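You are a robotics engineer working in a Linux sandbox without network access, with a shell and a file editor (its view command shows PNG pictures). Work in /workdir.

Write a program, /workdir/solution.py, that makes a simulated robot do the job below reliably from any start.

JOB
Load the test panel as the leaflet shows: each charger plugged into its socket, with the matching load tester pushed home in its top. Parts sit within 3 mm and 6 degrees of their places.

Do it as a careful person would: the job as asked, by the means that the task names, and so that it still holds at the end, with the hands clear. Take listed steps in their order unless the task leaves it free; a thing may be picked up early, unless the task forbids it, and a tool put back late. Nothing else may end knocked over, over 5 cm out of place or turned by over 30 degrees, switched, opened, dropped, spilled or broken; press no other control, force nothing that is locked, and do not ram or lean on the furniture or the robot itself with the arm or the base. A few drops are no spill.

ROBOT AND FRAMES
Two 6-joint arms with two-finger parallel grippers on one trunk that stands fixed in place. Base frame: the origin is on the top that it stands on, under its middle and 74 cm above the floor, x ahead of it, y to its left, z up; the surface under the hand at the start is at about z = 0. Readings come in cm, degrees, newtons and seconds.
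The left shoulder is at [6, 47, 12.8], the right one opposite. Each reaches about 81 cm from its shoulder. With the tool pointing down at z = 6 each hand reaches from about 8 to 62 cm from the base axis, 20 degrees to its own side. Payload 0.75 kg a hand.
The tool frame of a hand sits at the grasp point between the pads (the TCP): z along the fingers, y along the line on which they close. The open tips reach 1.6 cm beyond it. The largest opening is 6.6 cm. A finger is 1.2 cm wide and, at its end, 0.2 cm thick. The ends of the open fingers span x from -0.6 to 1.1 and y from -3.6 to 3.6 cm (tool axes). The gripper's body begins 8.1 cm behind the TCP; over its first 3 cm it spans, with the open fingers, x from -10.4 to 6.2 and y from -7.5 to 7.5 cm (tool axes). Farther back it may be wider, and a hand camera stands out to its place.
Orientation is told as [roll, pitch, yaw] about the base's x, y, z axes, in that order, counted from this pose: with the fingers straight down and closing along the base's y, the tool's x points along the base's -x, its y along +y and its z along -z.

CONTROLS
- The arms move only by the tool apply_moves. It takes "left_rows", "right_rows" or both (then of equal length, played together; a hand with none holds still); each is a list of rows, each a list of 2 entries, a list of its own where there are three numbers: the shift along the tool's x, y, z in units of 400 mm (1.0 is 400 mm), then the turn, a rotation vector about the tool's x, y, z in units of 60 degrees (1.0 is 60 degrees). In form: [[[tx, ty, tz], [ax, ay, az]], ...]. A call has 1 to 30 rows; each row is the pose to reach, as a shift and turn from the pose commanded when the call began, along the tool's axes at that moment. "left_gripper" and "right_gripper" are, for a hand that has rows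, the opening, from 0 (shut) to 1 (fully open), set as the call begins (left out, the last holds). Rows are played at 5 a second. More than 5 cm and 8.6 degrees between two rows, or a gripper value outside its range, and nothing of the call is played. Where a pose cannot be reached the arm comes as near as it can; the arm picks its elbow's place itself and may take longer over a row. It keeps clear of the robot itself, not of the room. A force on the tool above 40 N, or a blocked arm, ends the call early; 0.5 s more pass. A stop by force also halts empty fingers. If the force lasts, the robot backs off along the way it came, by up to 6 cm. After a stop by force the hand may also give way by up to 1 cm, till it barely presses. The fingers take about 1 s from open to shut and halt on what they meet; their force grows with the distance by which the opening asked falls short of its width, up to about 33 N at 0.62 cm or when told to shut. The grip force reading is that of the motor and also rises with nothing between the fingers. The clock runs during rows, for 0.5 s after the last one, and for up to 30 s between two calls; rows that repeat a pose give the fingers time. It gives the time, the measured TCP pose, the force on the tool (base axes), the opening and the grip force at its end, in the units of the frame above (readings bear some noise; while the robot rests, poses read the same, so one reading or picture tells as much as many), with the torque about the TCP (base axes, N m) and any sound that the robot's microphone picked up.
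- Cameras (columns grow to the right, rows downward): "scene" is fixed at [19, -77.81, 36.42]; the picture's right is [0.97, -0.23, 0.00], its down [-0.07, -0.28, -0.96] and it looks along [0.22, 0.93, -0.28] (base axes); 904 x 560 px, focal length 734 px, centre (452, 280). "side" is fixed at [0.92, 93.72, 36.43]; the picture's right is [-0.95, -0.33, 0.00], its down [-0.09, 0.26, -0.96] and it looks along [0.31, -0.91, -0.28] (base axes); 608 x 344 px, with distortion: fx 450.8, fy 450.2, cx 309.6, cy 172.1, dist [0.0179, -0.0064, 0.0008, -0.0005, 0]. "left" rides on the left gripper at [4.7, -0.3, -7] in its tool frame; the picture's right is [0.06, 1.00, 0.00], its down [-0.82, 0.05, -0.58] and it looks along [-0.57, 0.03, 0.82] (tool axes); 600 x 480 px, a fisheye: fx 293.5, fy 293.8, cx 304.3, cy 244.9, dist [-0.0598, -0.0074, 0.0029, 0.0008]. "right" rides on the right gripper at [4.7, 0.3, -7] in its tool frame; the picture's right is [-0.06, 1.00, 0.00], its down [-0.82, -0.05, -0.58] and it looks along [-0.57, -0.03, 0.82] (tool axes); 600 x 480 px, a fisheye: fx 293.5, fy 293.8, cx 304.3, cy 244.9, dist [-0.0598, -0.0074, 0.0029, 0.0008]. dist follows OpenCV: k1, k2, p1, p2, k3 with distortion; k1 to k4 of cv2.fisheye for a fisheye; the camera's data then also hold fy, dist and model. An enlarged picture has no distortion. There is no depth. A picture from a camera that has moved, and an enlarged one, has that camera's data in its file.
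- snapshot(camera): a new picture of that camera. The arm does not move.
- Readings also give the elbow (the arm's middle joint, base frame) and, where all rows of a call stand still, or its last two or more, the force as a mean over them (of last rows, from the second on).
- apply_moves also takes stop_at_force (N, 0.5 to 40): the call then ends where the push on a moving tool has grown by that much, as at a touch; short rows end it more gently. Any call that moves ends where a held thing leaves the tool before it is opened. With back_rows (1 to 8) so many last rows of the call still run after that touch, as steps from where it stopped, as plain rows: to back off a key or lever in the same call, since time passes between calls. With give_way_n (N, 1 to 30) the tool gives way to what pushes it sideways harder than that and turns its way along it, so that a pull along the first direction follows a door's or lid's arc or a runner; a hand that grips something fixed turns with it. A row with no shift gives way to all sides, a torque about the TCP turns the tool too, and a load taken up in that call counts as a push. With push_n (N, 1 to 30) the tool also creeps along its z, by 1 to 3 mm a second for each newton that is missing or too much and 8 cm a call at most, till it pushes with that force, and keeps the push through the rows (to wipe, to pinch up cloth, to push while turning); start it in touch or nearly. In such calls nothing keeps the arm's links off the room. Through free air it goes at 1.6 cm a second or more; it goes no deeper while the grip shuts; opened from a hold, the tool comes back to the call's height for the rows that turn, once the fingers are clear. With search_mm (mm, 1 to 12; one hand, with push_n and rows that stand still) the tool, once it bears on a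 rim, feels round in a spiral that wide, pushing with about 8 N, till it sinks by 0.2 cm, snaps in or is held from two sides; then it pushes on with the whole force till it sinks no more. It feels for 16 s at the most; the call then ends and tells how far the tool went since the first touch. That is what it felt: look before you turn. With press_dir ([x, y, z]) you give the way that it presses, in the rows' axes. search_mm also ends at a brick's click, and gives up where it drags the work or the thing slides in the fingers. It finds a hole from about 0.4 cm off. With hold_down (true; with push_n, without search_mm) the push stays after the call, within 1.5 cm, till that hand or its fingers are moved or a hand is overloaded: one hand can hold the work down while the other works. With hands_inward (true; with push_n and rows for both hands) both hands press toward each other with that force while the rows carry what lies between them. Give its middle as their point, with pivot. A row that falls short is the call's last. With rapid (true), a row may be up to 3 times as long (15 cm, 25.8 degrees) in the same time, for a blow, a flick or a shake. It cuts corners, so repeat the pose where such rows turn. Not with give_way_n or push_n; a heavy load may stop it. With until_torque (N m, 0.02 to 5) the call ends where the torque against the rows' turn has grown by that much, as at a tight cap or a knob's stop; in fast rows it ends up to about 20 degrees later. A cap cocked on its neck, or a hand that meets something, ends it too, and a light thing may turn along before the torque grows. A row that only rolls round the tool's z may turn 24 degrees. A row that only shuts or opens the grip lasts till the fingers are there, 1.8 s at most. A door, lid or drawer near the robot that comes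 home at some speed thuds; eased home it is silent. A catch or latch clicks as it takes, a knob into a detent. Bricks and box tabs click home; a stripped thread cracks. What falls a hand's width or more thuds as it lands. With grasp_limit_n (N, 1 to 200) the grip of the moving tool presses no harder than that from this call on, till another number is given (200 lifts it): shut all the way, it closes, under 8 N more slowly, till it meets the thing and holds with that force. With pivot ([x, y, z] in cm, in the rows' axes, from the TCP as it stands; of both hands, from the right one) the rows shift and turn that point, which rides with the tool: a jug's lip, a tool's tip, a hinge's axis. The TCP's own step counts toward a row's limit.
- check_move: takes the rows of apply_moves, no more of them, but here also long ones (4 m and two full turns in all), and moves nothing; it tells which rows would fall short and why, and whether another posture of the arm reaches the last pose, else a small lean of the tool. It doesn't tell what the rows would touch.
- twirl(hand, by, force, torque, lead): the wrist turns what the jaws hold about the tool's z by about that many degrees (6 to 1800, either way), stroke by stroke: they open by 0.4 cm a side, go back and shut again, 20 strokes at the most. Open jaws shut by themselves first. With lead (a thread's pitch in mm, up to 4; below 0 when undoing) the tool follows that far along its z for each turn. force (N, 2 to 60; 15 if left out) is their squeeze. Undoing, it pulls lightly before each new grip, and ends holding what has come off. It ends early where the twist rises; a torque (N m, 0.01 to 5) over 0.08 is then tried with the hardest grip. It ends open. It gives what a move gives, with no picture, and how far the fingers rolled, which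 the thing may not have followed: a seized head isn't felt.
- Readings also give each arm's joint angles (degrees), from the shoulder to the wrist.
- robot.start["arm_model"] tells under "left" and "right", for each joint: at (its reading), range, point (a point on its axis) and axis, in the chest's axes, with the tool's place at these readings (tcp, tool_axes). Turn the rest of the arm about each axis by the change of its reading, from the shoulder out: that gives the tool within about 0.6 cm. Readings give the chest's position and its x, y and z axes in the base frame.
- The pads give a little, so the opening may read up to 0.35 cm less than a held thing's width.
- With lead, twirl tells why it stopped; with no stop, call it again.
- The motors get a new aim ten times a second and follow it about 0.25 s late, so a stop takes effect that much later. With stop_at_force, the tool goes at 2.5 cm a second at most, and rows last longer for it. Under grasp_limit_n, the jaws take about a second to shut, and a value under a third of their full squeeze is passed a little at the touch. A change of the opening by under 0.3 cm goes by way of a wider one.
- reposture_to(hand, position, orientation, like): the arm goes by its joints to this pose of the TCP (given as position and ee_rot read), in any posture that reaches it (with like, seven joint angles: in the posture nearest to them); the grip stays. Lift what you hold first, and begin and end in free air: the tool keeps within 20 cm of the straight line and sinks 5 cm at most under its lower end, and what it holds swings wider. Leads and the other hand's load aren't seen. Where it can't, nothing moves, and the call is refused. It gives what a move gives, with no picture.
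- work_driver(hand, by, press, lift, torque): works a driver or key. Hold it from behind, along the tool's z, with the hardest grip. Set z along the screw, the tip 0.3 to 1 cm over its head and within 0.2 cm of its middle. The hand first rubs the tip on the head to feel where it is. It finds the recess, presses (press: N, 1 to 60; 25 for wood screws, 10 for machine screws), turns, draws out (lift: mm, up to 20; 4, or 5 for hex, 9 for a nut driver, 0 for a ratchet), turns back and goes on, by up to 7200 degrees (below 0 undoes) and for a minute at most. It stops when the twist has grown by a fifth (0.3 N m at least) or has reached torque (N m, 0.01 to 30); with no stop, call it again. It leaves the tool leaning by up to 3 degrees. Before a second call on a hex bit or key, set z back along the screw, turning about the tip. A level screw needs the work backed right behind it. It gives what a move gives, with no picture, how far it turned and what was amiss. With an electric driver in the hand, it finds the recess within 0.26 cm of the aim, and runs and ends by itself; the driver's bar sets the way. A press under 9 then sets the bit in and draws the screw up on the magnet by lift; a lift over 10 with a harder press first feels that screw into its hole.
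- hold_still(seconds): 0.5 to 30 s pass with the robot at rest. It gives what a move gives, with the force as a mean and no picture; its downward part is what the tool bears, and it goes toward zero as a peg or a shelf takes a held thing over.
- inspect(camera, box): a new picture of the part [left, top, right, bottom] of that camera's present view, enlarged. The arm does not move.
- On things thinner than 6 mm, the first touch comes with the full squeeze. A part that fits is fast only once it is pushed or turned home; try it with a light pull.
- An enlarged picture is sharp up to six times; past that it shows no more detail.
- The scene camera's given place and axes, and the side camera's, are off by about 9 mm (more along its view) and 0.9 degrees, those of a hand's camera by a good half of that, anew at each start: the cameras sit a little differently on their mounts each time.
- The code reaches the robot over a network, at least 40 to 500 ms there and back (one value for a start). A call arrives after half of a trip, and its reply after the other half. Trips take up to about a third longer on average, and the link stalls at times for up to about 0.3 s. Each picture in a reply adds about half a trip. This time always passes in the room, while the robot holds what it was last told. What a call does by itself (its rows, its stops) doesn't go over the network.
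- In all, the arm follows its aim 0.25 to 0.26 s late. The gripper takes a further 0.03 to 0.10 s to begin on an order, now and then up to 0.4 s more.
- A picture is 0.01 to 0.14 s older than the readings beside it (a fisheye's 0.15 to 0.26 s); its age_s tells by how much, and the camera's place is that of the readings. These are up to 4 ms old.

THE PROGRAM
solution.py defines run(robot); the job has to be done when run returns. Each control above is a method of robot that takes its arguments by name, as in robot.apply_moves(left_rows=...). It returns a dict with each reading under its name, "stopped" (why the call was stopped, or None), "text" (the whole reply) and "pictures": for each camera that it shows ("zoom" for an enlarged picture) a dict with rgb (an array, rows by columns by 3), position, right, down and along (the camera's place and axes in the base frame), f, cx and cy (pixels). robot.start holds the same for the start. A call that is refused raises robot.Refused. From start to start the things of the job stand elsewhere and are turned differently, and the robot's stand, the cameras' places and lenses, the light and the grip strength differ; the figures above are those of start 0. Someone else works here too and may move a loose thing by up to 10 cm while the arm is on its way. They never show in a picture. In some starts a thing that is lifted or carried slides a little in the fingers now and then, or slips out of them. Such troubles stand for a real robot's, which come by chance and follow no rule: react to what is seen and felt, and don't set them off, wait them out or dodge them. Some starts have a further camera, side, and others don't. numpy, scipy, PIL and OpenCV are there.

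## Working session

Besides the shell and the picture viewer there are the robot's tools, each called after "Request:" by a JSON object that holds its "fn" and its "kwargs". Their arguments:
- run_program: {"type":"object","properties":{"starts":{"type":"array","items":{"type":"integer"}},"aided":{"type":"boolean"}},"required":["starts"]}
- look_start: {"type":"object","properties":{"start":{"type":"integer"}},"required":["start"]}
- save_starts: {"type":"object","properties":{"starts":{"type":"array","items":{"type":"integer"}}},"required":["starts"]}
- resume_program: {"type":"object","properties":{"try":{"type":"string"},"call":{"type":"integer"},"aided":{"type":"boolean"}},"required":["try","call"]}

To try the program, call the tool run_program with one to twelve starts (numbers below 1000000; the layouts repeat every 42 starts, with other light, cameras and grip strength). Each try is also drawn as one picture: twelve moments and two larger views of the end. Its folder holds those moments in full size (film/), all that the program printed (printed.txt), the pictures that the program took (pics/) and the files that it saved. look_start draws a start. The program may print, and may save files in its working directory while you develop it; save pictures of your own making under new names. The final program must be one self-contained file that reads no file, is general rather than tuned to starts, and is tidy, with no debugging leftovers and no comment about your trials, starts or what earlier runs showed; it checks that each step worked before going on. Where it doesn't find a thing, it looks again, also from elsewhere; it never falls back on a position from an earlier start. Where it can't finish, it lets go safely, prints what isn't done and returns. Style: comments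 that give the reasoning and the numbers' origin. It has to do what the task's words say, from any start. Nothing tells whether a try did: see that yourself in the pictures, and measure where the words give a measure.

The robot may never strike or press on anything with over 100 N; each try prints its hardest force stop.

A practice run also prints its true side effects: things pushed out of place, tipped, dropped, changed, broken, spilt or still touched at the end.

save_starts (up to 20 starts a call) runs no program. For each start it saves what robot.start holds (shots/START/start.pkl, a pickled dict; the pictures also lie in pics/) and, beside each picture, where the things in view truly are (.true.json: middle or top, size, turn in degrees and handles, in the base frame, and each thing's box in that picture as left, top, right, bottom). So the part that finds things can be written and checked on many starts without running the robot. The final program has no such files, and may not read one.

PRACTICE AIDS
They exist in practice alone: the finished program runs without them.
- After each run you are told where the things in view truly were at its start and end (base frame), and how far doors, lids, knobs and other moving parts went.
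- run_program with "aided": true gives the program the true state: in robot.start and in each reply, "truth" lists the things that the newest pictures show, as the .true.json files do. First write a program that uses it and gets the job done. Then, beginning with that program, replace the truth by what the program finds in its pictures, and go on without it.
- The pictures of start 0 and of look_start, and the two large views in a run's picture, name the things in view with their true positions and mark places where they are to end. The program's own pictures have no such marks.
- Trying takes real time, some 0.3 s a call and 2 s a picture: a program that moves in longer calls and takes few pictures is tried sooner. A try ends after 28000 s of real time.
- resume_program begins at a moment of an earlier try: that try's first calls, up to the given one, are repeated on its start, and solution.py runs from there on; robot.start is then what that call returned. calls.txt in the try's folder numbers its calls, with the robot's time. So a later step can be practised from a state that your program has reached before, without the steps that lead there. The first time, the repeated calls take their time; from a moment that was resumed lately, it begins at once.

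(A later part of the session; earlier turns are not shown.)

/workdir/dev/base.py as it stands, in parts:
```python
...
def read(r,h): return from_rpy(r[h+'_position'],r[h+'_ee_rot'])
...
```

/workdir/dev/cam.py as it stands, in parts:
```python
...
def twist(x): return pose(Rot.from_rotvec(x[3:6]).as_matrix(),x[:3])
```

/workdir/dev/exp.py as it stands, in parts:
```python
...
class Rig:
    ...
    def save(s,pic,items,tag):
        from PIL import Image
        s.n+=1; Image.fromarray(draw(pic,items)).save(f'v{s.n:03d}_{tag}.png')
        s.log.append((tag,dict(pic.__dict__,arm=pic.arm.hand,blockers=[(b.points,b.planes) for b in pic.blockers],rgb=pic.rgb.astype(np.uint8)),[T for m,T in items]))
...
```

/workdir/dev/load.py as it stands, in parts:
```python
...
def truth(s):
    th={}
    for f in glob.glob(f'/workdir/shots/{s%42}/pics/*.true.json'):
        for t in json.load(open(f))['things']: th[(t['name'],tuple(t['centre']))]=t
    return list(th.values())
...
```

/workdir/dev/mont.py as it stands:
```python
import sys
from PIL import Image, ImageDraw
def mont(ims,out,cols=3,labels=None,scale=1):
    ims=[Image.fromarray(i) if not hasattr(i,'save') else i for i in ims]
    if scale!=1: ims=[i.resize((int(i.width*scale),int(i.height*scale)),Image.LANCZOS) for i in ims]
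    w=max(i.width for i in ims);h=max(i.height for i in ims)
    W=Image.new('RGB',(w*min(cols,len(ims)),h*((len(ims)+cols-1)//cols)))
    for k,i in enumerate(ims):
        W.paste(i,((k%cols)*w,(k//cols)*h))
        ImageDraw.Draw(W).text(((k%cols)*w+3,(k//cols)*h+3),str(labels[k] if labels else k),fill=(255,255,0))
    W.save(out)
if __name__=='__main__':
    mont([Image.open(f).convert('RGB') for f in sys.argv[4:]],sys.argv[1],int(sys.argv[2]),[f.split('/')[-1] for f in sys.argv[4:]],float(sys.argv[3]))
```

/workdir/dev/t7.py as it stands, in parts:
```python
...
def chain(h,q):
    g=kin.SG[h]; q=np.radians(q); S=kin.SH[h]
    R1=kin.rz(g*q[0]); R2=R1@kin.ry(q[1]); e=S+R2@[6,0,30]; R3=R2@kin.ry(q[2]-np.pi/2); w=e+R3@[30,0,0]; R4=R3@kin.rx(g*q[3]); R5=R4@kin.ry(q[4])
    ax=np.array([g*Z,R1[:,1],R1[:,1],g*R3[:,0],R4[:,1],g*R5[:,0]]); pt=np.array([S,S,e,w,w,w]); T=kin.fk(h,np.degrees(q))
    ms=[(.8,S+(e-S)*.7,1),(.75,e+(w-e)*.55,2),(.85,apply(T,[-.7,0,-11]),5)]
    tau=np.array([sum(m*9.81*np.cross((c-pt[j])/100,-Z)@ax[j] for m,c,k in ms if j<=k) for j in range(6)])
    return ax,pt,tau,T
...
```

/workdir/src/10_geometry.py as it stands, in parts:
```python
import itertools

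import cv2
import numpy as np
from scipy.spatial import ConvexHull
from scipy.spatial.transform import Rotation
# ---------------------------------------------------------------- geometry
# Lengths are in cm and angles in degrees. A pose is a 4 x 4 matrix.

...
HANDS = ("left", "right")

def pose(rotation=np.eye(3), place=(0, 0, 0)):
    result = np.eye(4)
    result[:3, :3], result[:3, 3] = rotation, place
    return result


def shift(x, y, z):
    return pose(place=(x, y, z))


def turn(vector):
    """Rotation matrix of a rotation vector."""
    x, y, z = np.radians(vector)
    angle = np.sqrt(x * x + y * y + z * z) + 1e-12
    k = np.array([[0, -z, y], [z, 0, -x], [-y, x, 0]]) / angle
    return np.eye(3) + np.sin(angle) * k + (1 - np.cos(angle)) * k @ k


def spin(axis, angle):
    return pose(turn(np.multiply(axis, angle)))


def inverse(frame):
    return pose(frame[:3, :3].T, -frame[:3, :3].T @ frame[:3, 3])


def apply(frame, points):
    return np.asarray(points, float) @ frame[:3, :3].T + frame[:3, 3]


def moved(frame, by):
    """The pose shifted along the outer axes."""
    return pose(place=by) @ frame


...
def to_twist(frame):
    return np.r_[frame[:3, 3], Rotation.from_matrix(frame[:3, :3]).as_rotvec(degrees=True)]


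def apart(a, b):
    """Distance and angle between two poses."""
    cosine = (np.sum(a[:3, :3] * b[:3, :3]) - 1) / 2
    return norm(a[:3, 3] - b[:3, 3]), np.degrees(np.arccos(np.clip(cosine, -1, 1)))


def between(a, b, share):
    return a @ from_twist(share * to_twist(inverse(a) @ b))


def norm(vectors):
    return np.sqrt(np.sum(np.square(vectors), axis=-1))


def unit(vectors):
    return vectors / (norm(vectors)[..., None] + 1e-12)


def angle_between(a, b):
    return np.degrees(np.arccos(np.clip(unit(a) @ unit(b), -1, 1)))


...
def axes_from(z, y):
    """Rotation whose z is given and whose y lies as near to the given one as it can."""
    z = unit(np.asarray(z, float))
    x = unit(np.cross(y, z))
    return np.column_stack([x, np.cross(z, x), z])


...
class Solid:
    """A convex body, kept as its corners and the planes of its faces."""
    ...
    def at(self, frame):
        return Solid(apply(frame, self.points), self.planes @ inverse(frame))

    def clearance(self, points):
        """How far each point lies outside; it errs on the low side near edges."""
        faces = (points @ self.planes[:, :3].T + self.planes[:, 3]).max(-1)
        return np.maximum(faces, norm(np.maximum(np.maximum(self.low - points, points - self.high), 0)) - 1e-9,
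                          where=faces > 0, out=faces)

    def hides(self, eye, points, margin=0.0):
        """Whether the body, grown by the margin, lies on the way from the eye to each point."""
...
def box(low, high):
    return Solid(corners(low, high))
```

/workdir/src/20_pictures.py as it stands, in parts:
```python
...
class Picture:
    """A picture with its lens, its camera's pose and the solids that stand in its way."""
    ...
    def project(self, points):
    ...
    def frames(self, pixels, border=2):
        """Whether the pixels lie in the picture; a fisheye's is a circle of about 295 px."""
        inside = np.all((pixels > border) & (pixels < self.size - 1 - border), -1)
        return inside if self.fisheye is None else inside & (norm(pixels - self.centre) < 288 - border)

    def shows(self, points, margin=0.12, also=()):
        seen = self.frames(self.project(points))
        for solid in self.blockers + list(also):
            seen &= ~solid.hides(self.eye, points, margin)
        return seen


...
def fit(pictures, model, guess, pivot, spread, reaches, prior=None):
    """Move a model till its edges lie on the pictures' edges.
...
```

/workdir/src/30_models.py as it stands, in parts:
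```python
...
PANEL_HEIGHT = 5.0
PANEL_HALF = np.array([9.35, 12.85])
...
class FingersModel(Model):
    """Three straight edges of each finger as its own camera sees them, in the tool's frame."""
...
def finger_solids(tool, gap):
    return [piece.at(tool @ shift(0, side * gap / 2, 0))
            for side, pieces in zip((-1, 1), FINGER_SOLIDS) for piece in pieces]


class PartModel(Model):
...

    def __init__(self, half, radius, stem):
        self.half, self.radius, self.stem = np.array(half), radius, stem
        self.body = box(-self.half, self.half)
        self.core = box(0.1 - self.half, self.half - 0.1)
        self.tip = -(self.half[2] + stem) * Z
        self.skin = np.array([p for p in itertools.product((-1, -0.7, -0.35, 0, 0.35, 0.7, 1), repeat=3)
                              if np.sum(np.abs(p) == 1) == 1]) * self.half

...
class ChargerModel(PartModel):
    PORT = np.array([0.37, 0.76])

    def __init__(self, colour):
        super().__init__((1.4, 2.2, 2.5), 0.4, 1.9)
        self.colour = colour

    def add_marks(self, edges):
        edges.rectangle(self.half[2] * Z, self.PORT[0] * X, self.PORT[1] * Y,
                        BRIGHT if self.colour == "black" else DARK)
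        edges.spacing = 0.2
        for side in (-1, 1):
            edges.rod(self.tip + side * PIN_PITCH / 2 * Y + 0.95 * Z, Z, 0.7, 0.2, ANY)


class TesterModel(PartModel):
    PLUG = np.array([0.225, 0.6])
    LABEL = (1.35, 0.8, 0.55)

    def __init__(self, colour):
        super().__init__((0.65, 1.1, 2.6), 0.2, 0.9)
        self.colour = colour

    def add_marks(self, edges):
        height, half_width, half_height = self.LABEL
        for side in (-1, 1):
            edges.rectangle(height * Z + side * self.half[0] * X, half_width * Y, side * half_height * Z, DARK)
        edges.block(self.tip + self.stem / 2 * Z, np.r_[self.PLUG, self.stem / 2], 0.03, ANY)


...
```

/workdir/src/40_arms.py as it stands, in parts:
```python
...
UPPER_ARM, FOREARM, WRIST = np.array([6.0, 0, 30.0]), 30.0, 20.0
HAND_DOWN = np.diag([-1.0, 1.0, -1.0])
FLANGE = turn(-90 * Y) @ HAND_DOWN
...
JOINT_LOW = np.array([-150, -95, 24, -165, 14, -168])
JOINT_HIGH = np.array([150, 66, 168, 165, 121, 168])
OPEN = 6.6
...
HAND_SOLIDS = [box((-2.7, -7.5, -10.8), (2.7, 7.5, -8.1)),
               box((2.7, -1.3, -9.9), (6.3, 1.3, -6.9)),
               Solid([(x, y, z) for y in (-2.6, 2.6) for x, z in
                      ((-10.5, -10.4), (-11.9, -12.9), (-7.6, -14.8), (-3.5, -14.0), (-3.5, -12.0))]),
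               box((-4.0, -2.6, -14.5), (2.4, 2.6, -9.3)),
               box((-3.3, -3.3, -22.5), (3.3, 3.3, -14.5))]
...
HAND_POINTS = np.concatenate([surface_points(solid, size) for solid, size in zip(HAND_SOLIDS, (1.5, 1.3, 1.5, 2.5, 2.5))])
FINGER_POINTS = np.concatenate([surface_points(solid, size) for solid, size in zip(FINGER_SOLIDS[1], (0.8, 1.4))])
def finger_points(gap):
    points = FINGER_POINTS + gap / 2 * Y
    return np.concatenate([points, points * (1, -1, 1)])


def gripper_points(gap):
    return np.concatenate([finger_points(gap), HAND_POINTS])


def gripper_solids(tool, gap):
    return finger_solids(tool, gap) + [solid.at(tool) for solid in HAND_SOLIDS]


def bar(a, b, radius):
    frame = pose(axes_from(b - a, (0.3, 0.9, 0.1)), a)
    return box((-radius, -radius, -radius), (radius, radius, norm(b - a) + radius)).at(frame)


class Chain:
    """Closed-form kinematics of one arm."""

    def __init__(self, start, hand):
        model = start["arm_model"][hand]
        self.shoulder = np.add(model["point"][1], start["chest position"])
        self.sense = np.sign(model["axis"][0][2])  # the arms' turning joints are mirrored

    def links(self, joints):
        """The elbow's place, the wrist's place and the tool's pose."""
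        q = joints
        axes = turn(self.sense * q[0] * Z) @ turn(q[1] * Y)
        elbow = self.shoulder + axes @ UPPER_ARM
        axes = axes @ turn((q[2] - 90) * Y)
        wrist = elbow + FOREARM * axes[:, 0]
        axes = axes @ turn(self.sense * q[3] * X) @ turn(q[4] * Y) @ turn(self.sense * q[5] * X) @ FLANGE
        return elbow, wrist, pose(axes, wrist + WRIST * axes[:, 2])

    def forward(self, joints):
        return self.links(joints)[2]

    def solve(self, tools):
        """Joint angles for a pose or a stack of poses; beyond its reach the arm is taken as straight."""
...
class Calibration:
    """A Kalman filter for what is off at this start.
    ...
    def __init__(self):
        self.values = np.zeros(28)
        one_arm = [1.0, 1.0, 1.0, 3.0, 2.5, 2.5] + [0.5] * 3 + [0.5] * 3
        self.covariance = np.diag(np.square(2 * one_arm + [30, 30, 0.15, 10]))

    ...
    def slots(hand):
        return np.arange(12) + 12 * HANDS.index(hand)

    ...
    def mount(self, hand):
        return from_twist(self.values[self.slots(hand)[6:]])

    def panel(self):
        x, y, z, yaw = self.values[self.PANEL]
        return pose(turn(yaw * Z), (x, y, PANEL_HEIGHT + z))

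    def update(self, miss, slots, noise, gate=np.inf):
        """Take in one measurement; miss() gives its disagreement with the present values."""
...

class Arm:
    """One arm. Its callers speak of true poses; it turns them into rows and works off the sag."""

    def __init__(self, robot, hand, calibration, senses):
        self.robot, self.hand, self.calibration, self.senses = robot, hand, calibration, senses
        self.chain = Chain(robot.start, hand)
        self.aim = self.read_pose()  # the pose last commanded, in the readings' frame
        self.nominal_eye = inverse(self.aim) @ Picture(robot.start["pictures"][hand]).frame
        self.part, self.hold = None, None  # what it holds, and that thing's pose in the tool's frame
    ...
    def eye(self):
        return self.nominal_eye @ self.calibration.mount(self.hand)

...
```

View /tmp/m.png

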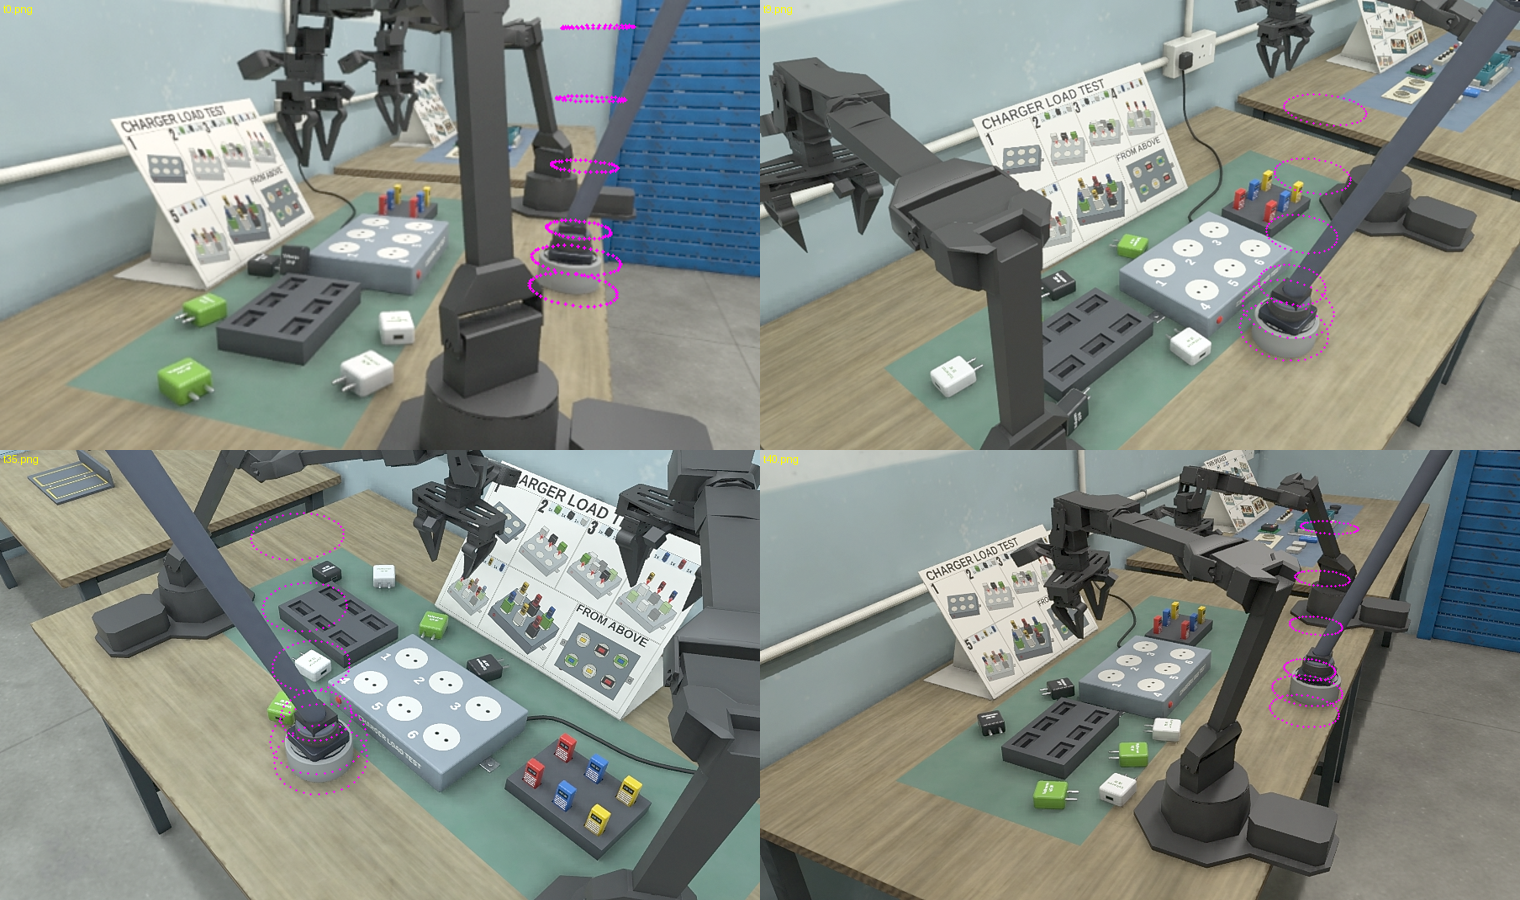

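```bash
cd /workdir; python3 - <<'E'
s=open('src/10_geometry.py').read()
a=s.index('def pose('); b=s.index('def moved(')
s=s[:a]+'''def pose(rotation=np.eye(3), place=(0, 0, 0)):
    result = np.zeros(np.broadcast_shapes(np.shape(rotation)[:-2], np.shape(place)[:-1]) + (4, 4))
    result[..., :3, :3], result[..., :3, 3], result[..., 3, 3] = rotation, place, 1
    return result


def shift(x, y, z):
    return pose(place=(x, y, z))


def turn(vector):
    """Rotation matrix of a rotation vector."""
    vector = np.asarray(vector, float)
    return Rotation.from_rotvec(vector.reshape(-1, 3), degrees=True).as_matrix().reshape(vector.shape + (3,))


def spin(axis, angle):
    return pose(turn(np.multiply.outer(angle, axis)))


def inverse(frame):
    back = np.swapaxes(frame[..., :3, :3], -1, -2)
    return pose(back, -(back @ frame[..., :3, 3:])[..., 0])


def apply(frame, points):
    """Points of a frame in the outer axes; a stack of frames gives a stack of point sets."""
    place = frame[:3, 3] if frame.ndim == 2 else frame[..., None, :3, 3]
    return np.asarray(points, float) @ np.swapaxes(frame[..., :3, :3], -1, -2) + place


'''+s[b:]
s=s.replace("A pose is a 4 x 4 matrix.","A pose is a 4 x 4 matrix; most helpers also take stacks.")
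s=s.replace("return np.degrees(np.arccos(np.clip(unit(a) @ unit(b), -1, 1)))","return np.degrees(np.arccos(np.clip(np.sum(unit(a) * unit(b), -1), -1, 1)))")
s=s.replace("return np.column_stack([x, np.cross(z, x), z])","return np.stack([x, np.cross(z, x), z], -1)")
s+='''

def column(middle, radius, height):
    """An upright eight-sided prism round a cylinder that stands on the bench."""
    ring = spin(Z, np.arange(0, 360, 45))[:, :3, 0] * radius * 1.08 + np.r_[middle, 0]
    return Solid(np.concatenate([ring, ring + height * Z]))


def bar(a, b, radius):
    frame = pose(axes_from(b - a, (0.3, 0.9, 0.1)), a)
    return box((-radius, -radius, -radius), (radius, radius, norm(b - a) + radius)).at(frame)


def least_clearance(points, solids, limit):
    """For each of a stack of point sets, its distance from the nearest solid, up to the limit."""
    least = np.full(len(points), float(limit))
    low, high = points.min(1) - limit, points.max(1) + limit
    for solid in solids:
        sets = np.flatnonzero(np.all((low < solid.high) & (high > solid.low), -1))
        if len(sets):
            some = points[sets]
            rows, columns = np.nonzero(np.all((some > solid.low - limit) & (some < solid.high + limit), -1))
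            np.minimum.at(least, sets[rows], solid.clearance(some[rows, columns]))
    return least
'''
s=s.replace("import itertools\n","import copy\nimport itertools\n")
open('src/10_geometry.py','w').write(s)

s=open('src/40_arms.py').read()
a=s.index('def bar('); b=s.index('class Chain')
s=s[:a]+s[b:]
a=s.index('        q = joints\n'); b=s.index('    def forward')
s=s[:a]+'''        q = np.moveaxis(joints, -1, 0)[..., None]
        axes = turn(self.sense * q[0] * Z) @ turn(q[1] * Y)
        elbow = self.shoulder + axes @ UPPER_ARM
        axes = axes @ turn((q[2] - 90) * Y)
        wrist = elbow + FOREARM * axes[..., 0]
        axes = axes @ turn(self.sense * q[3] * X) @ turn(q[4] * Y) @ turn(self.sense * q[5] * X) @ FLANGE
        return elbow, wrist, pose(axes, wrist + WRIST * axes[..., 2])

'''+s[b:]
open('src/40_arms.py','w').write(s)
E
python3 -c "
exec(open('dev/load.py').read())
print(len(HAND_POINTS),len(FINGER_POINTS))
st=pickle.load(open('shots/0/start.pkl','rb')); ch=Chain(st,'left'); q=np.array([[40,8,79,10,93,40.],[1,2,50,4,50,6]]); print(ch.solve(ch.forward(q)))
print(st['arm_model']['left']['range']); print([k for k in st])
"
```

```text
319 141
[[40.  8. 79. 10. 93. 40.]
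 [ 1.  2. 50.  4. 50.  6.]]
[[-175.0, 175.0], [-104.0, 70.0], [0.0, 0.0], [2.0, 178.0], [-175.0, 175.0], [-105.0, 126.0], [-175.0, 175.0]]
['stopped', 'text', 'time_s', 'left_position', 'left_ee_rot', 'left_force', 'left_moment', 'left_finger_gap', 'left_gripper_force', 'left_joint angles', 'left_elbow', 'right_position', 'right_ee_rot', 'right_force', 'right_moment', 'right_finger_gap', 'right_gripper_force', 'right_joint angles', 'right_elbow', 'chest position', 'chest axes', 'pictures', 'arm_model']
```

```bash
cd /workdir; python3 - <<'E'
s=open('src/40_arms.py').read()
a=s.index('class Arm:')
head=s[:a]
head=head.replace('''def gripper_points(gap):
    return np.concatenate([finger_points(gap), HAND_POINTS])


''','')
open('src/40_arms.py','w').write(head.rstrip()+'\n')
s=open('src/10_geometry.py').read()
s=s.replace("from scipy.spatial import ConvexHull","from scipy import ndimage\nfrom scipy.sparse.csgraph import dijkstra\nfrom scipy.spatial import ConvexHull")
open('src/10_geometry.py','w').write(s)
s=open('src/20_pictures.py').read()
s=s.replace('''    def shows(self, points, margin=0.12, also=()):
        seen = self.frames(self.project(points))
        for solid in self.blockers + list(also):
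            seen &= ~solid.hides(self.eye, points, margin)
        return seen
''','''    def shows(self, points, margin=0.12):
        seen = self.frames(self.project(points))
        for solid in self.blockers:
            seen[seen] = ~solid.hides(self.eye, points[seen], margin)
        return seen

    def among(self, solids, middle, radius):
        """The picture with those of its own blockers and of the solids that can hide the given ball."""
        view = copy.copy(self)
        view.blockers = [solid for solid in self.blockers + solids if solid.hides(self.eye, middle, radius)]
        return view
''')
open('src/20_pictures.py','w').write(s)
s=open('src/30_models.py').read()
s=s.replace('''    def __init__(self, half, radius, stem):
        self.half, self.radius, self.stem = np.array(half), radius, stem
        self.body = box(-self.half, self.half)
        self.core = box(0.1 - self.half, self.half - 0.1)
        self.tip = -(self.half[2] + stem) * Z
''','''    def __init__(self, colour, half, radius, stem):
        self.colour, self.half, self.radius, self.stem = colour, np.array(half), radius, stem[2]
        self.body = box(-self.half, self.half)
        self.core = box(0.1 - self.half, self.half - 0.1)
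        self.tip = -(self.half[2] + self.stem) * Z
        self.pieces = [self.body, box(self.tip - np.multiply(stem, (1, 1, 0)), self.tip + stem)]
        self.points = np.concatenate([piece.points for piece in self.pieces])
''')
s=s.replace('''        super().__init__((1.4, 2.2, 2.5), 0.4, 1.9)
        self.colour = colour
''','''        super().__init__(colour, (1.4, 2.2, 2.5), 0.4, (0.2, 1.15, 1.9))
''').replace('''        super().__init__((0.65, 1.1, 2.6), 0.2, 0.9)
        self.colour = colour
''','''        super().__init__(colour, (0.65, 1.1, 2.6), 0.2, (*self.PLUG, 0.9))
''').replace('''    PORT = np.array''','''    kind = "charger"
    PORT = np.array''').replace('''    PLUG = np.array''','''    kind = "tester"
    PLUG = np.array''')
open('src/30_models.py','w').write(s)
E
cat > src/50_motion.py <<'E'


# ---------------------------------------------------------------- moving among things

class Setback(Exception):
    """A step did not go as planned; the robot takes a new look and tries again."""


class Part:
    """A charger or a tester, where it was last seen, and the socket at which it is seated, if any."""

    def __init__(self, model, frame):
        self.model, self.frame, self.socket = model, frame, None

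    def __str__(self):
        return f"{self.model.colour} {self.model.kind}"

    @property
    def place(self):
        return self.frame[:3, 3]

    def solids(self):
        return [piece.at(self.frame) for piece in self.model.pieces]


class Bench:
    """What is known to stand on the bench."""

    UNSEEN = 29.0  # until the things are found, all room up to the leaflet's height counts as taken

    def __init__(self, calibration, shoulders):
        self.calibration, self.floor = calibration, self.UNSEEN
        self.furniture, self.parts = {}, []
        # The trunk's foot with its post, which leans back, and each arm's plate, turret and shoulder.
        self.robot = [column((0, 0), 5.6, 6), column((0, 0), 4, 14), bar(np.array([0, 0, 12]), np.array([-27, 0, 62]), 3)]
        for x, y, _ in shoulders:
            self.robot += [column((x, y), 10, 1.2), column((x, y), 6.6, 8), column((x, y), 5, 16)]

    def panel_solid(self):
        return box(np.r_[-PANEL_HALF, -PANEL_HEIGHT], np.r_[PANEL_HALF, 0]).at(self.calibration.panel())

    def solids(self, without=()):
        solids = self.robot + list(self.furniture.values())
        if self.calibration.knows_panel:
            solids.append(self.panel_solid())
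        return solids + [solid for part in self.parts if part not in without for solid in part.solids()]


class Arm:
    """One arm. Its callers speak of true poses; it turns them into rows and works off the sag."""

    # About how far, in cm, a degree of each joint carries the hand.
    SWEEP = np.array([0.8, 0.8, 0.7, 0.35, 0.35, 0.22])
    # The fingers are known and placed better than the rest, so they may come this much closer to things.
    FINGER_ALLOWANCE = 0.6
    # The arm trails its aim by a quarter of a second and cuts corners, hence this berth on longer ways.
    BERTH = 2.5

    def __init__(self, robot, hand, bench, senses):
        self.robot, self.hand, self.bench, self.senses = robot, hand, bench, senses
        self.calibration, self.chain = bench.calibration, Chain(robot.start, hand)
        self.side = np.sign(self.chain.shoulder[1])
        self.aim = self.read_pose()  # the pose last commanded, in the readings' frame
        self.nominal_eye = inverse(self.aim) @ Picture(robot.start["pictures"][hand]).frame
        self.part, self.hold = None, None  # what it holds, and that thing's pose in the tool's frame
        self.other = None

    # -- what it reads

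    def reading(self, name):
        return self.senses[f"{self.hand}_{name}"]

    def read_pose(self):
        angles = Rotation.from_euler("xyz", self.reading("ee_rot"), degrees=True)
        return pose(angles.as_matrix() @ HAND_DOWN, self.reading("position"))

    @property
    def gap(self):
        return self.reading("finger_gap")

    @property
    def eye(self):
        return self.nominal_eye @ self.calibration.mount(self.hand)

    def true_joints(self, read_pose):
        return self.chain.solve(read_pose) + self.calibration.offsets(self.hand)

    @property
    def joints(self):
        return self.true_joints(self.read_pose())

    @property
    def tool(self):
        return self.chain.forward(self.joints)

    @property
    def lag(self):
        """By how much each joint's aim lies beyond where sag and friction have left it."""
        return self.chain.solve(self.aim) - self.joints

    # -- where it can go

    def reserve(self, joints):
        """How far the true joint angles keep from their limits."""
        read = joints - self.calibration.offsets(self.hand)
        return np.minimum(read - JOINT_LOW, JOINT_HIGH - read).min(-1)

    def solids(self):
        elbow, wrist, tool = self.chain.links(self.joints)
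        return gripper_solids(tool, self.gap) + [bar(self.chain.shoulder, elbow, 3.5), bar(elbow, wrist, 3.2)]

    def room(self, joints, solids, gap, load=None, limit=5.0):
        """For a stack of postures, how far the arm and its load keep from the solids, the bench and itself."""
        elbow, wrist, tools = self.chain.links(joints)
        tips = finger_points(gap) if load is None else np.concatenate([finger_points(gap), load])
        hand = apply(tools, HAND_POINTS)
        forearm = elbow[:, None] + np.linspace(0, 1, 11)[:, None] * (wrist - elbow)[:, None]
        upper, reach = unit(elbow - self.chain.shoulder)[:, None], hand - self.chain.shoulder
        least = norm(reach - upper * np.clip(np.sum(reach * upper, -1), 0, 30)[..., None]).min(1) - 4.5
        for points, girth in ((apply(tools, tips), -self.FINGER_ALLOWANCE), (hand, 0), (forearm, 4)):
            gaps = np.minimum(least_clearance(points, solids, limit + girth), points[..., 2].min(1) - self.bench.floor)
            least = np.minimum(least, gaps - girth)
        # A small thing's corner could slip between the hand's points, so corners are tried the other way round.
        spikes = np.concatenate([solid.points for solid in solids])
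        spikes = spikes[norm(spikes[:, None] - tools[::3, :3, 3]).min(1) < 30]
        if len(spikes):
            least = np.minimum(least, least_clearance(apply(inverse(tools), spikes), HAND_SOLIDS, limit))
        return least

    def raised(self, joints, rise, back=0.0):
        """The posture with the hand drawn back along its fingers and lifted, and pulled in if it must be."""
        tool = moved(self.chain.forward(joints) @ shift(0, 0, -back), rise * Z)
        wrist = apply(tool, -WRIST * Z) - self.chain.shoulder
        allowed = np.sqrt(max(58.0 ** 2 - wrist[2] ** 2, 1))
        tool = moved(tool, -unit(wrist * (1, 1, 0)) * max(norm(wrist[:2]) - allowed, 0))
        offsets = self.calibration.offsets(self.hand)
        return np.clip(self.chain.solve(tool), JOINT_LOW + offsets, JOINT_HIGH + offsets)

    def route(self, goal):
        """A clear way to the goal's joint angles, as closely spaced postures with the room round each.

        It is the shortest way through a few lifted and a few scattered postures; legs are tested only
        when a way needs them. Near its ends it may be as tight as the ends themselves are.
        """
        solids = self.bench.solids(without=[self.part]) + self.other.solids()
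        load = None if self.part is None else apply(self.hold, self.part.model.points)
        ends = np.array([self.joints, goal])
        end_room, end_places = self.room(ends, solids, self.gap, load), self.chain.forward(ends)[:, :3, 3]
        nodes = list(ends) + [self.raised(end, *lift) for end in ends
                              for lift in ((3, 0), (7, 0), (13, 0), (22, 0), (1, 6), (9, 9))]
        dice = np.random.default_rng(0)
        nodes += [self.raised(ends[0] + dice.random(6) * (goal - ends[0]) + dice.normal(0, 12, 6), dice.uniform(8, 30))
                  for _ in range(30)]
        nodes = np.array(nodes)
        lengths = norm((nodes[:, None] - nodes) * self.SWEEP) + 2
        legs = {}
        for _ in range(150):
            total, before = dijkstra(lengths, indices=0, return_predecessors=True)
            if np.isinf(total[1]):
                break
            way = [1]
            while way[0] != 0:
                way.insert(0, before[way[0]])
            for a, b in zip(way, way[1:]):
                if (a, b) not in legs:
                    postures = np.linspace(nodes[a], nodes[b], int(lengths[a, b] / 1.5) + 2)
                    room = self.room(postures, solids, self.gap, load)
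                    away = norm(self.chain.forward(postures)[:, None, :3, 3] - end_places)
                    needed = np.minimum((end_room - 0.25 + 0.3 * np.maximum(away - 6, 0)).min(1), self.BERTH)
                    if np.any(room < needed):
                        lengths[a, b] = np.inf
                        break
                    legs[a, b] = postures, room
            else:
                return [np.concatenate(column) for column in zip(*(legs[pair] for pair in zip(way, way[1:])))]
        raise Setback(f"the {self.hand} arm finds no clear way")

    # -- moving

    def play(self, aims, **options):
        """Send commanded poses as rows. Returns why the robot stopped early, if it did."""
        for first in range(0, len(aims), 30):
            batch = aims[first:first + 30]
            twists = [to_twist(inverse(self.aim) @ aim) for aim in batch]
            rows = [[(twist[:3] / 40).tolist(), (twist[3:] / 60).tolist()] for twist in twists]
            self.senses.update(self.robot.apply_moves(**{f"{self.hand}_rows": rows}, **options))
            self.aim = batch[-1]
            if self.senses["stopped"] or "push_n" in options or apart(self.aim, self.read_pose())[0] > 4:
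                self.aim = self.read_pose()  # the robot has chosen a new aim near where it is
            if self.senses["stopped"]:
                return self.senses["stopped"]
        return None

    def follow(self, postures, pace, rest=0, **options):
        """Go through closely spaced postures at a pace in cm a row, with the lag that is seen now.

        Rows are at most 4.5 cm and 8 degrees apart, a little inside what the robot takes.
        """
        aims = self.chain.forward(postures + self.lag)
        distance, angle = apart(aims[1:], aims[:-1])
        pace = np.broadcast_to(pace, len(aims))[1:]
        clock = np.r_[0, np.cumsum(np.maximum(distance / pace, angle / np.minimum(7.5, 3.5 * pace)) + 1e-6)]
        ticks = np.linspace(0, clock[-1], int(clock[-1]) + 2)[1:]
        rows = np.column_stack([np.interp(ticks, clock, joint) for joint in postures.T])
        aims = list(self.chain.forward(rows + self.lag))
        return self.play(aims + aims[-1:] * rest, **options)

    def slide(self, target, pace=1.0, rest=0, **options):
        """Move the TCP in a straight line. Returns why the robot stopped early, if it did."""
        start = self.tool
        line = np.array([between(start, target, share) for share in np.linspace(0, 1, 8)])
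        return self.follow(self.chain.solve(line), pace, rest, **options)

    def travel(self, goal, rest=0):
        """Go to a posture on a clear way, slowly where it is tight."""
        postures, room = self.route(goal)
        pace = np.clip(0.8 * ndimage.minimum_filter1d(room, 5), 0.8, 4.0 if self.part is None else 3.0)
        stopped = self.follow(postures, pace, rest)
        if stopped:
            raise Setback(stopped)

    def park(self):
        """Wait high up by the own shoulder, out of the other arm's way."""
        goal = self.chain.solve(pose(HAND_DOWN, (27, 50 * self.side, 34)))
        if norm((goal - self.joints) * self.SWEEP) > 8:
            self.travel(goal)

    def grip(self, gap, **options):
        return self.play([self.aim] * 2, **{f"{self.hand}_gripper": min(gap / OPEN, 1.0)}, **options)

    def wait(self, seconds):
        self.senses.update(self.robot.hold_still(seconds=seconds))

    # -- looking

    def vantage(self, target, direction, distance, roll=None, without=()):
        """A clear posture that sees the target from about that direction and distance, and how far off it is.

        The target is kept in the picture's upper half, where the fingers do not reach.
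        """
        ahead = axes_from(direction, (0.1, 1, 0.05))
        directions = np.array([ahead @ turn(around * Z) @ turn(off * X) @ Z for off in (0, 10, 20, 32, 45)
                               for around in range(0, 360 if off else 1, 45)])
        hiders = self.bench.solids(without)
        eyes = [(target + way * distance * factor, angle_between(way, direction) / 12 + 4 * abs(factor - 1))
                for way in directions for factor in (0.85, 1, 1.25, 1.6)]
        eyes = [(eye, miss) for eye, miss in eyes if not any(solid.hides(eye, target, -0.1) for solid in hiders)]
        if not eyes:
            return None, np.inf
        places, misses = map(np.array, zip(*eyes))
        rolls, lifts = np.meshgrid(np.arange(-165, 181, 30.0), (8.0, 22.0, 34.0))
        rolls, lifts = rolls.ravel(), lifts.ravel()
        cameras = pose(axes_from(target - places, (1, 0.01, -0.3)), places)[:, None] @ spin(Z, rolls) @ spin(X, -lifts)
        postures = self.chain.solve(cameras.reshape(-1, 4, 4) @ inverse(self.eye))
        misses = (misses[:, None] + np.abs(lifts - 22) / 20).ravel()
        costs = misses + norm((postures - self.joints) * self.SWEEP) / 60
        if roll is not None:
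            costs += np.abs(postures[:, 5] - roll) / 40
        solids = self.bench.solids() + self.other.solids()
        order = [index for index in np.argsort(costs) if self.reserve(postures[index]) > 3]
        for first in range(0, min(len(order), 900), 60):
            batch = np.array(order[first:first + 60])
            clear = batch[self.room(postures[batch], solids, self.gap, limit=3.5) > 3]
            if len(clear):
                return postures[clear[0]], misses[clear[0]]
        return None, np.inf

    def look(self, at=None, width=None):
        """A picture from this hand: the whole view, or so many cm of it round a point."""
        if at is None:
            data = self.robot.snapshot(camera=self.hand)["pictures"][self.hand]
        else:
            view = Picture(self.robot.start["pictures"][self.hand], self.tool @ self.eye)
            half = np.clip(view.focal[0] * np.arctan(width / 2 / norm(at - view.eye)), 45, 200)
            middle = np.clip(view.project(at), half + 2, view.size - half - 2)
            data = self.robot.inspect(camera=self.hand, box=[int(v) for v in np.r_[middle - half, middle + half]])
            data = data["pictures"]["zoom"]
        return self.picture(data)

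    def picture(self, data):
        picture = Picture(data)
        picture.read_tool = picture.frame @ inverse(self.nominal_eye)
        picture.arm, picture.gap, picture.others = self, self.gap, self.other.solids() + self.solids()[-2:]
        self.place(picture)
        return picture

    def place(self, picture):
        """Give a picture the camera pose that the calibration now implies."""
        picture.tool = self.chain.forward(self.true_joints(picture.read_tool))
        picture.frame = picture.tool @ self.eye
        picture.blockers = finger_solids(picture.tool, picture.gap) + picture.others

    def find_mount(self, picture):
        """Calibrate the camera on its mount by where it sees its own fingers."""
        tool, camera = picture.tool, picture.frame
        picture.blockers = []
        found = max((fit([picture], FingersModel(picture.gap), tool @ shift(dx, dy, 0), camera,
                         [1, 1, 1, 2, 2, 2], [0.6, 0.3, 0.15, 0.08], prior=tool)
                     for dx in (-0.8, 0, 0.8) for dy in (-0.6, 0, 0.6)), key=lambda result: result.support)
        seen = inverse(found.frame) @ camera
        if found.support > 0.5:
            self.calibration.update(lambda: to_twist(inverse(self.eye) @ seen), self.calibration.slots(self.hand)[6:],
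                                    found.covariance + np.diag([0.03 ** 2] * 3 + [0.1 ** 2] * 3))
        self.place(picture)
        return found.support > 0.5

    def learn(self, picture, panel_fit, pivot):
        """Calibrate by a picture in which the panel was fitted about the given pivot."""
        seen, pivot = (inverse(picture.frame) @ frame for frame in (panel_fit.frame, pivot))

        def miss():
            camera = self.chain.forward(self.true_joints(picture.read_tool)) @ self.eye
            return to_twist(inverse(pivot) @ inverse(camera) @ self.calibration.panel() @ inverse(seen) @ pivot)
        # What the model leaves unexplained is about 0.07 cm and 0.15 degrees.
        noise = 2 * panel_fit.covariance + np.diag([0.08 ** 2] * 3 + [0.17 ** 2] * 3)
        return self.calibration.update(miss, np.r_[self.calibration.slots(self.hand), Calibration.PANEL], noise, 60)
E
python3 - <<'E'
s=open('/workdir/src/10_geometry.py').read()
s=s.replace('''    cosine = (np.sum(a[:3, :3] * b[:3, :3]) - 1) / 2
    return norm(a[:3, 3] - b[:3, 3]),''','''    cosine = (np.sum(a[..., :3, :3] * b[..., :3, :3], (-1, -2)) - 1) / 2
    return norm(a[..., :3, 3] - b[..., :3, 3]),''')
open('/workdir/src/10_geometry.py','w').write(s)
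s=open('/workdir/src/40_arms.py').read()
s=s.replace('''        self.values = np.zeros(28)
''','''        self.values, self.knows_panel = np.zeros(28), False
''')
open('/workdir/src/40_arms.py','w').write(s)
s=open('/workdir/src/50_motion.py').read()
s=s.replace("return [np.concatenate(column) for column in zip(","return [np.concatenate(pieces) for pieces in zip(")
open('/workdir/src/50_motion.py','w').write(s)
E
cat > dev/t13.py <<'E'
exec(open('/workdir/dev/load.py').read())
from PIL import Image
for s in (0,5,9,21,30,40):
    st=pickle.load(open(f'shots/{s}/start.pkl','rb'))
    for cam in HANDS: Image.fromarray(st['pictures'][cam]['rgb']).save(f'/tmp/t{s}{cam}.png')
    print([t for t in truth(s) if t['name']=='leaflet'][:1])
E
python3 dev/t13.py; python3 dev/mont.py /tmp/m.png 4 0.6 /tmp/t{0,5,9,21,30,40}{left,right}.png
```

```text
[{'name': 'leaflet', 'centre': [66.6, 1.6, 13.3], 'size': [42.0, 19.3, 26.5], 'yaw': -89.0, 'tilt': 0, 'foot_top_z': [0.0, 26.5], 'box': [54, 263, 310, 494]}]
[{'name': 'leaflet', 'centre': [60.9, 2.8, 13.3], 'size': [42.0, 19.3, 26.5], 'yaw': -90.0, 'tilt': 0, 'foot_top_z': [0.0, 26.5], 'box': [68, 260, 329, 457]}]
[]
[{'name': 'leaflet', 'centre': [57.8, -8.8, 13.3], 'size': [42.0, 19.3, 26.5], 'yaw': -82.0, 'tilt': 0, 'foot_top_z': [0.0, 26.5], 'box': [41, 254, 301, 467]}]
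[{'name': 'leaflet', 'centre': [53.8, -2.5, 13.3], 'size': [42.0, 19.3, 26.5], 'yaw': -89.0, 'tilt': 0, 'foot_top_z': [0.0, 26.5], 'box': [63, 232, 445, 479]}]
[{'name': 'leaflet', 'centre': [67.2, 10.5, 13.3], 'size': [42.0, 19.3, 26.5], 'yaw': -91.0, 'tilt': 0, 'foot_top_z': [0.0, 26.5], 'box': [38, 249, 282, 484]}]
```

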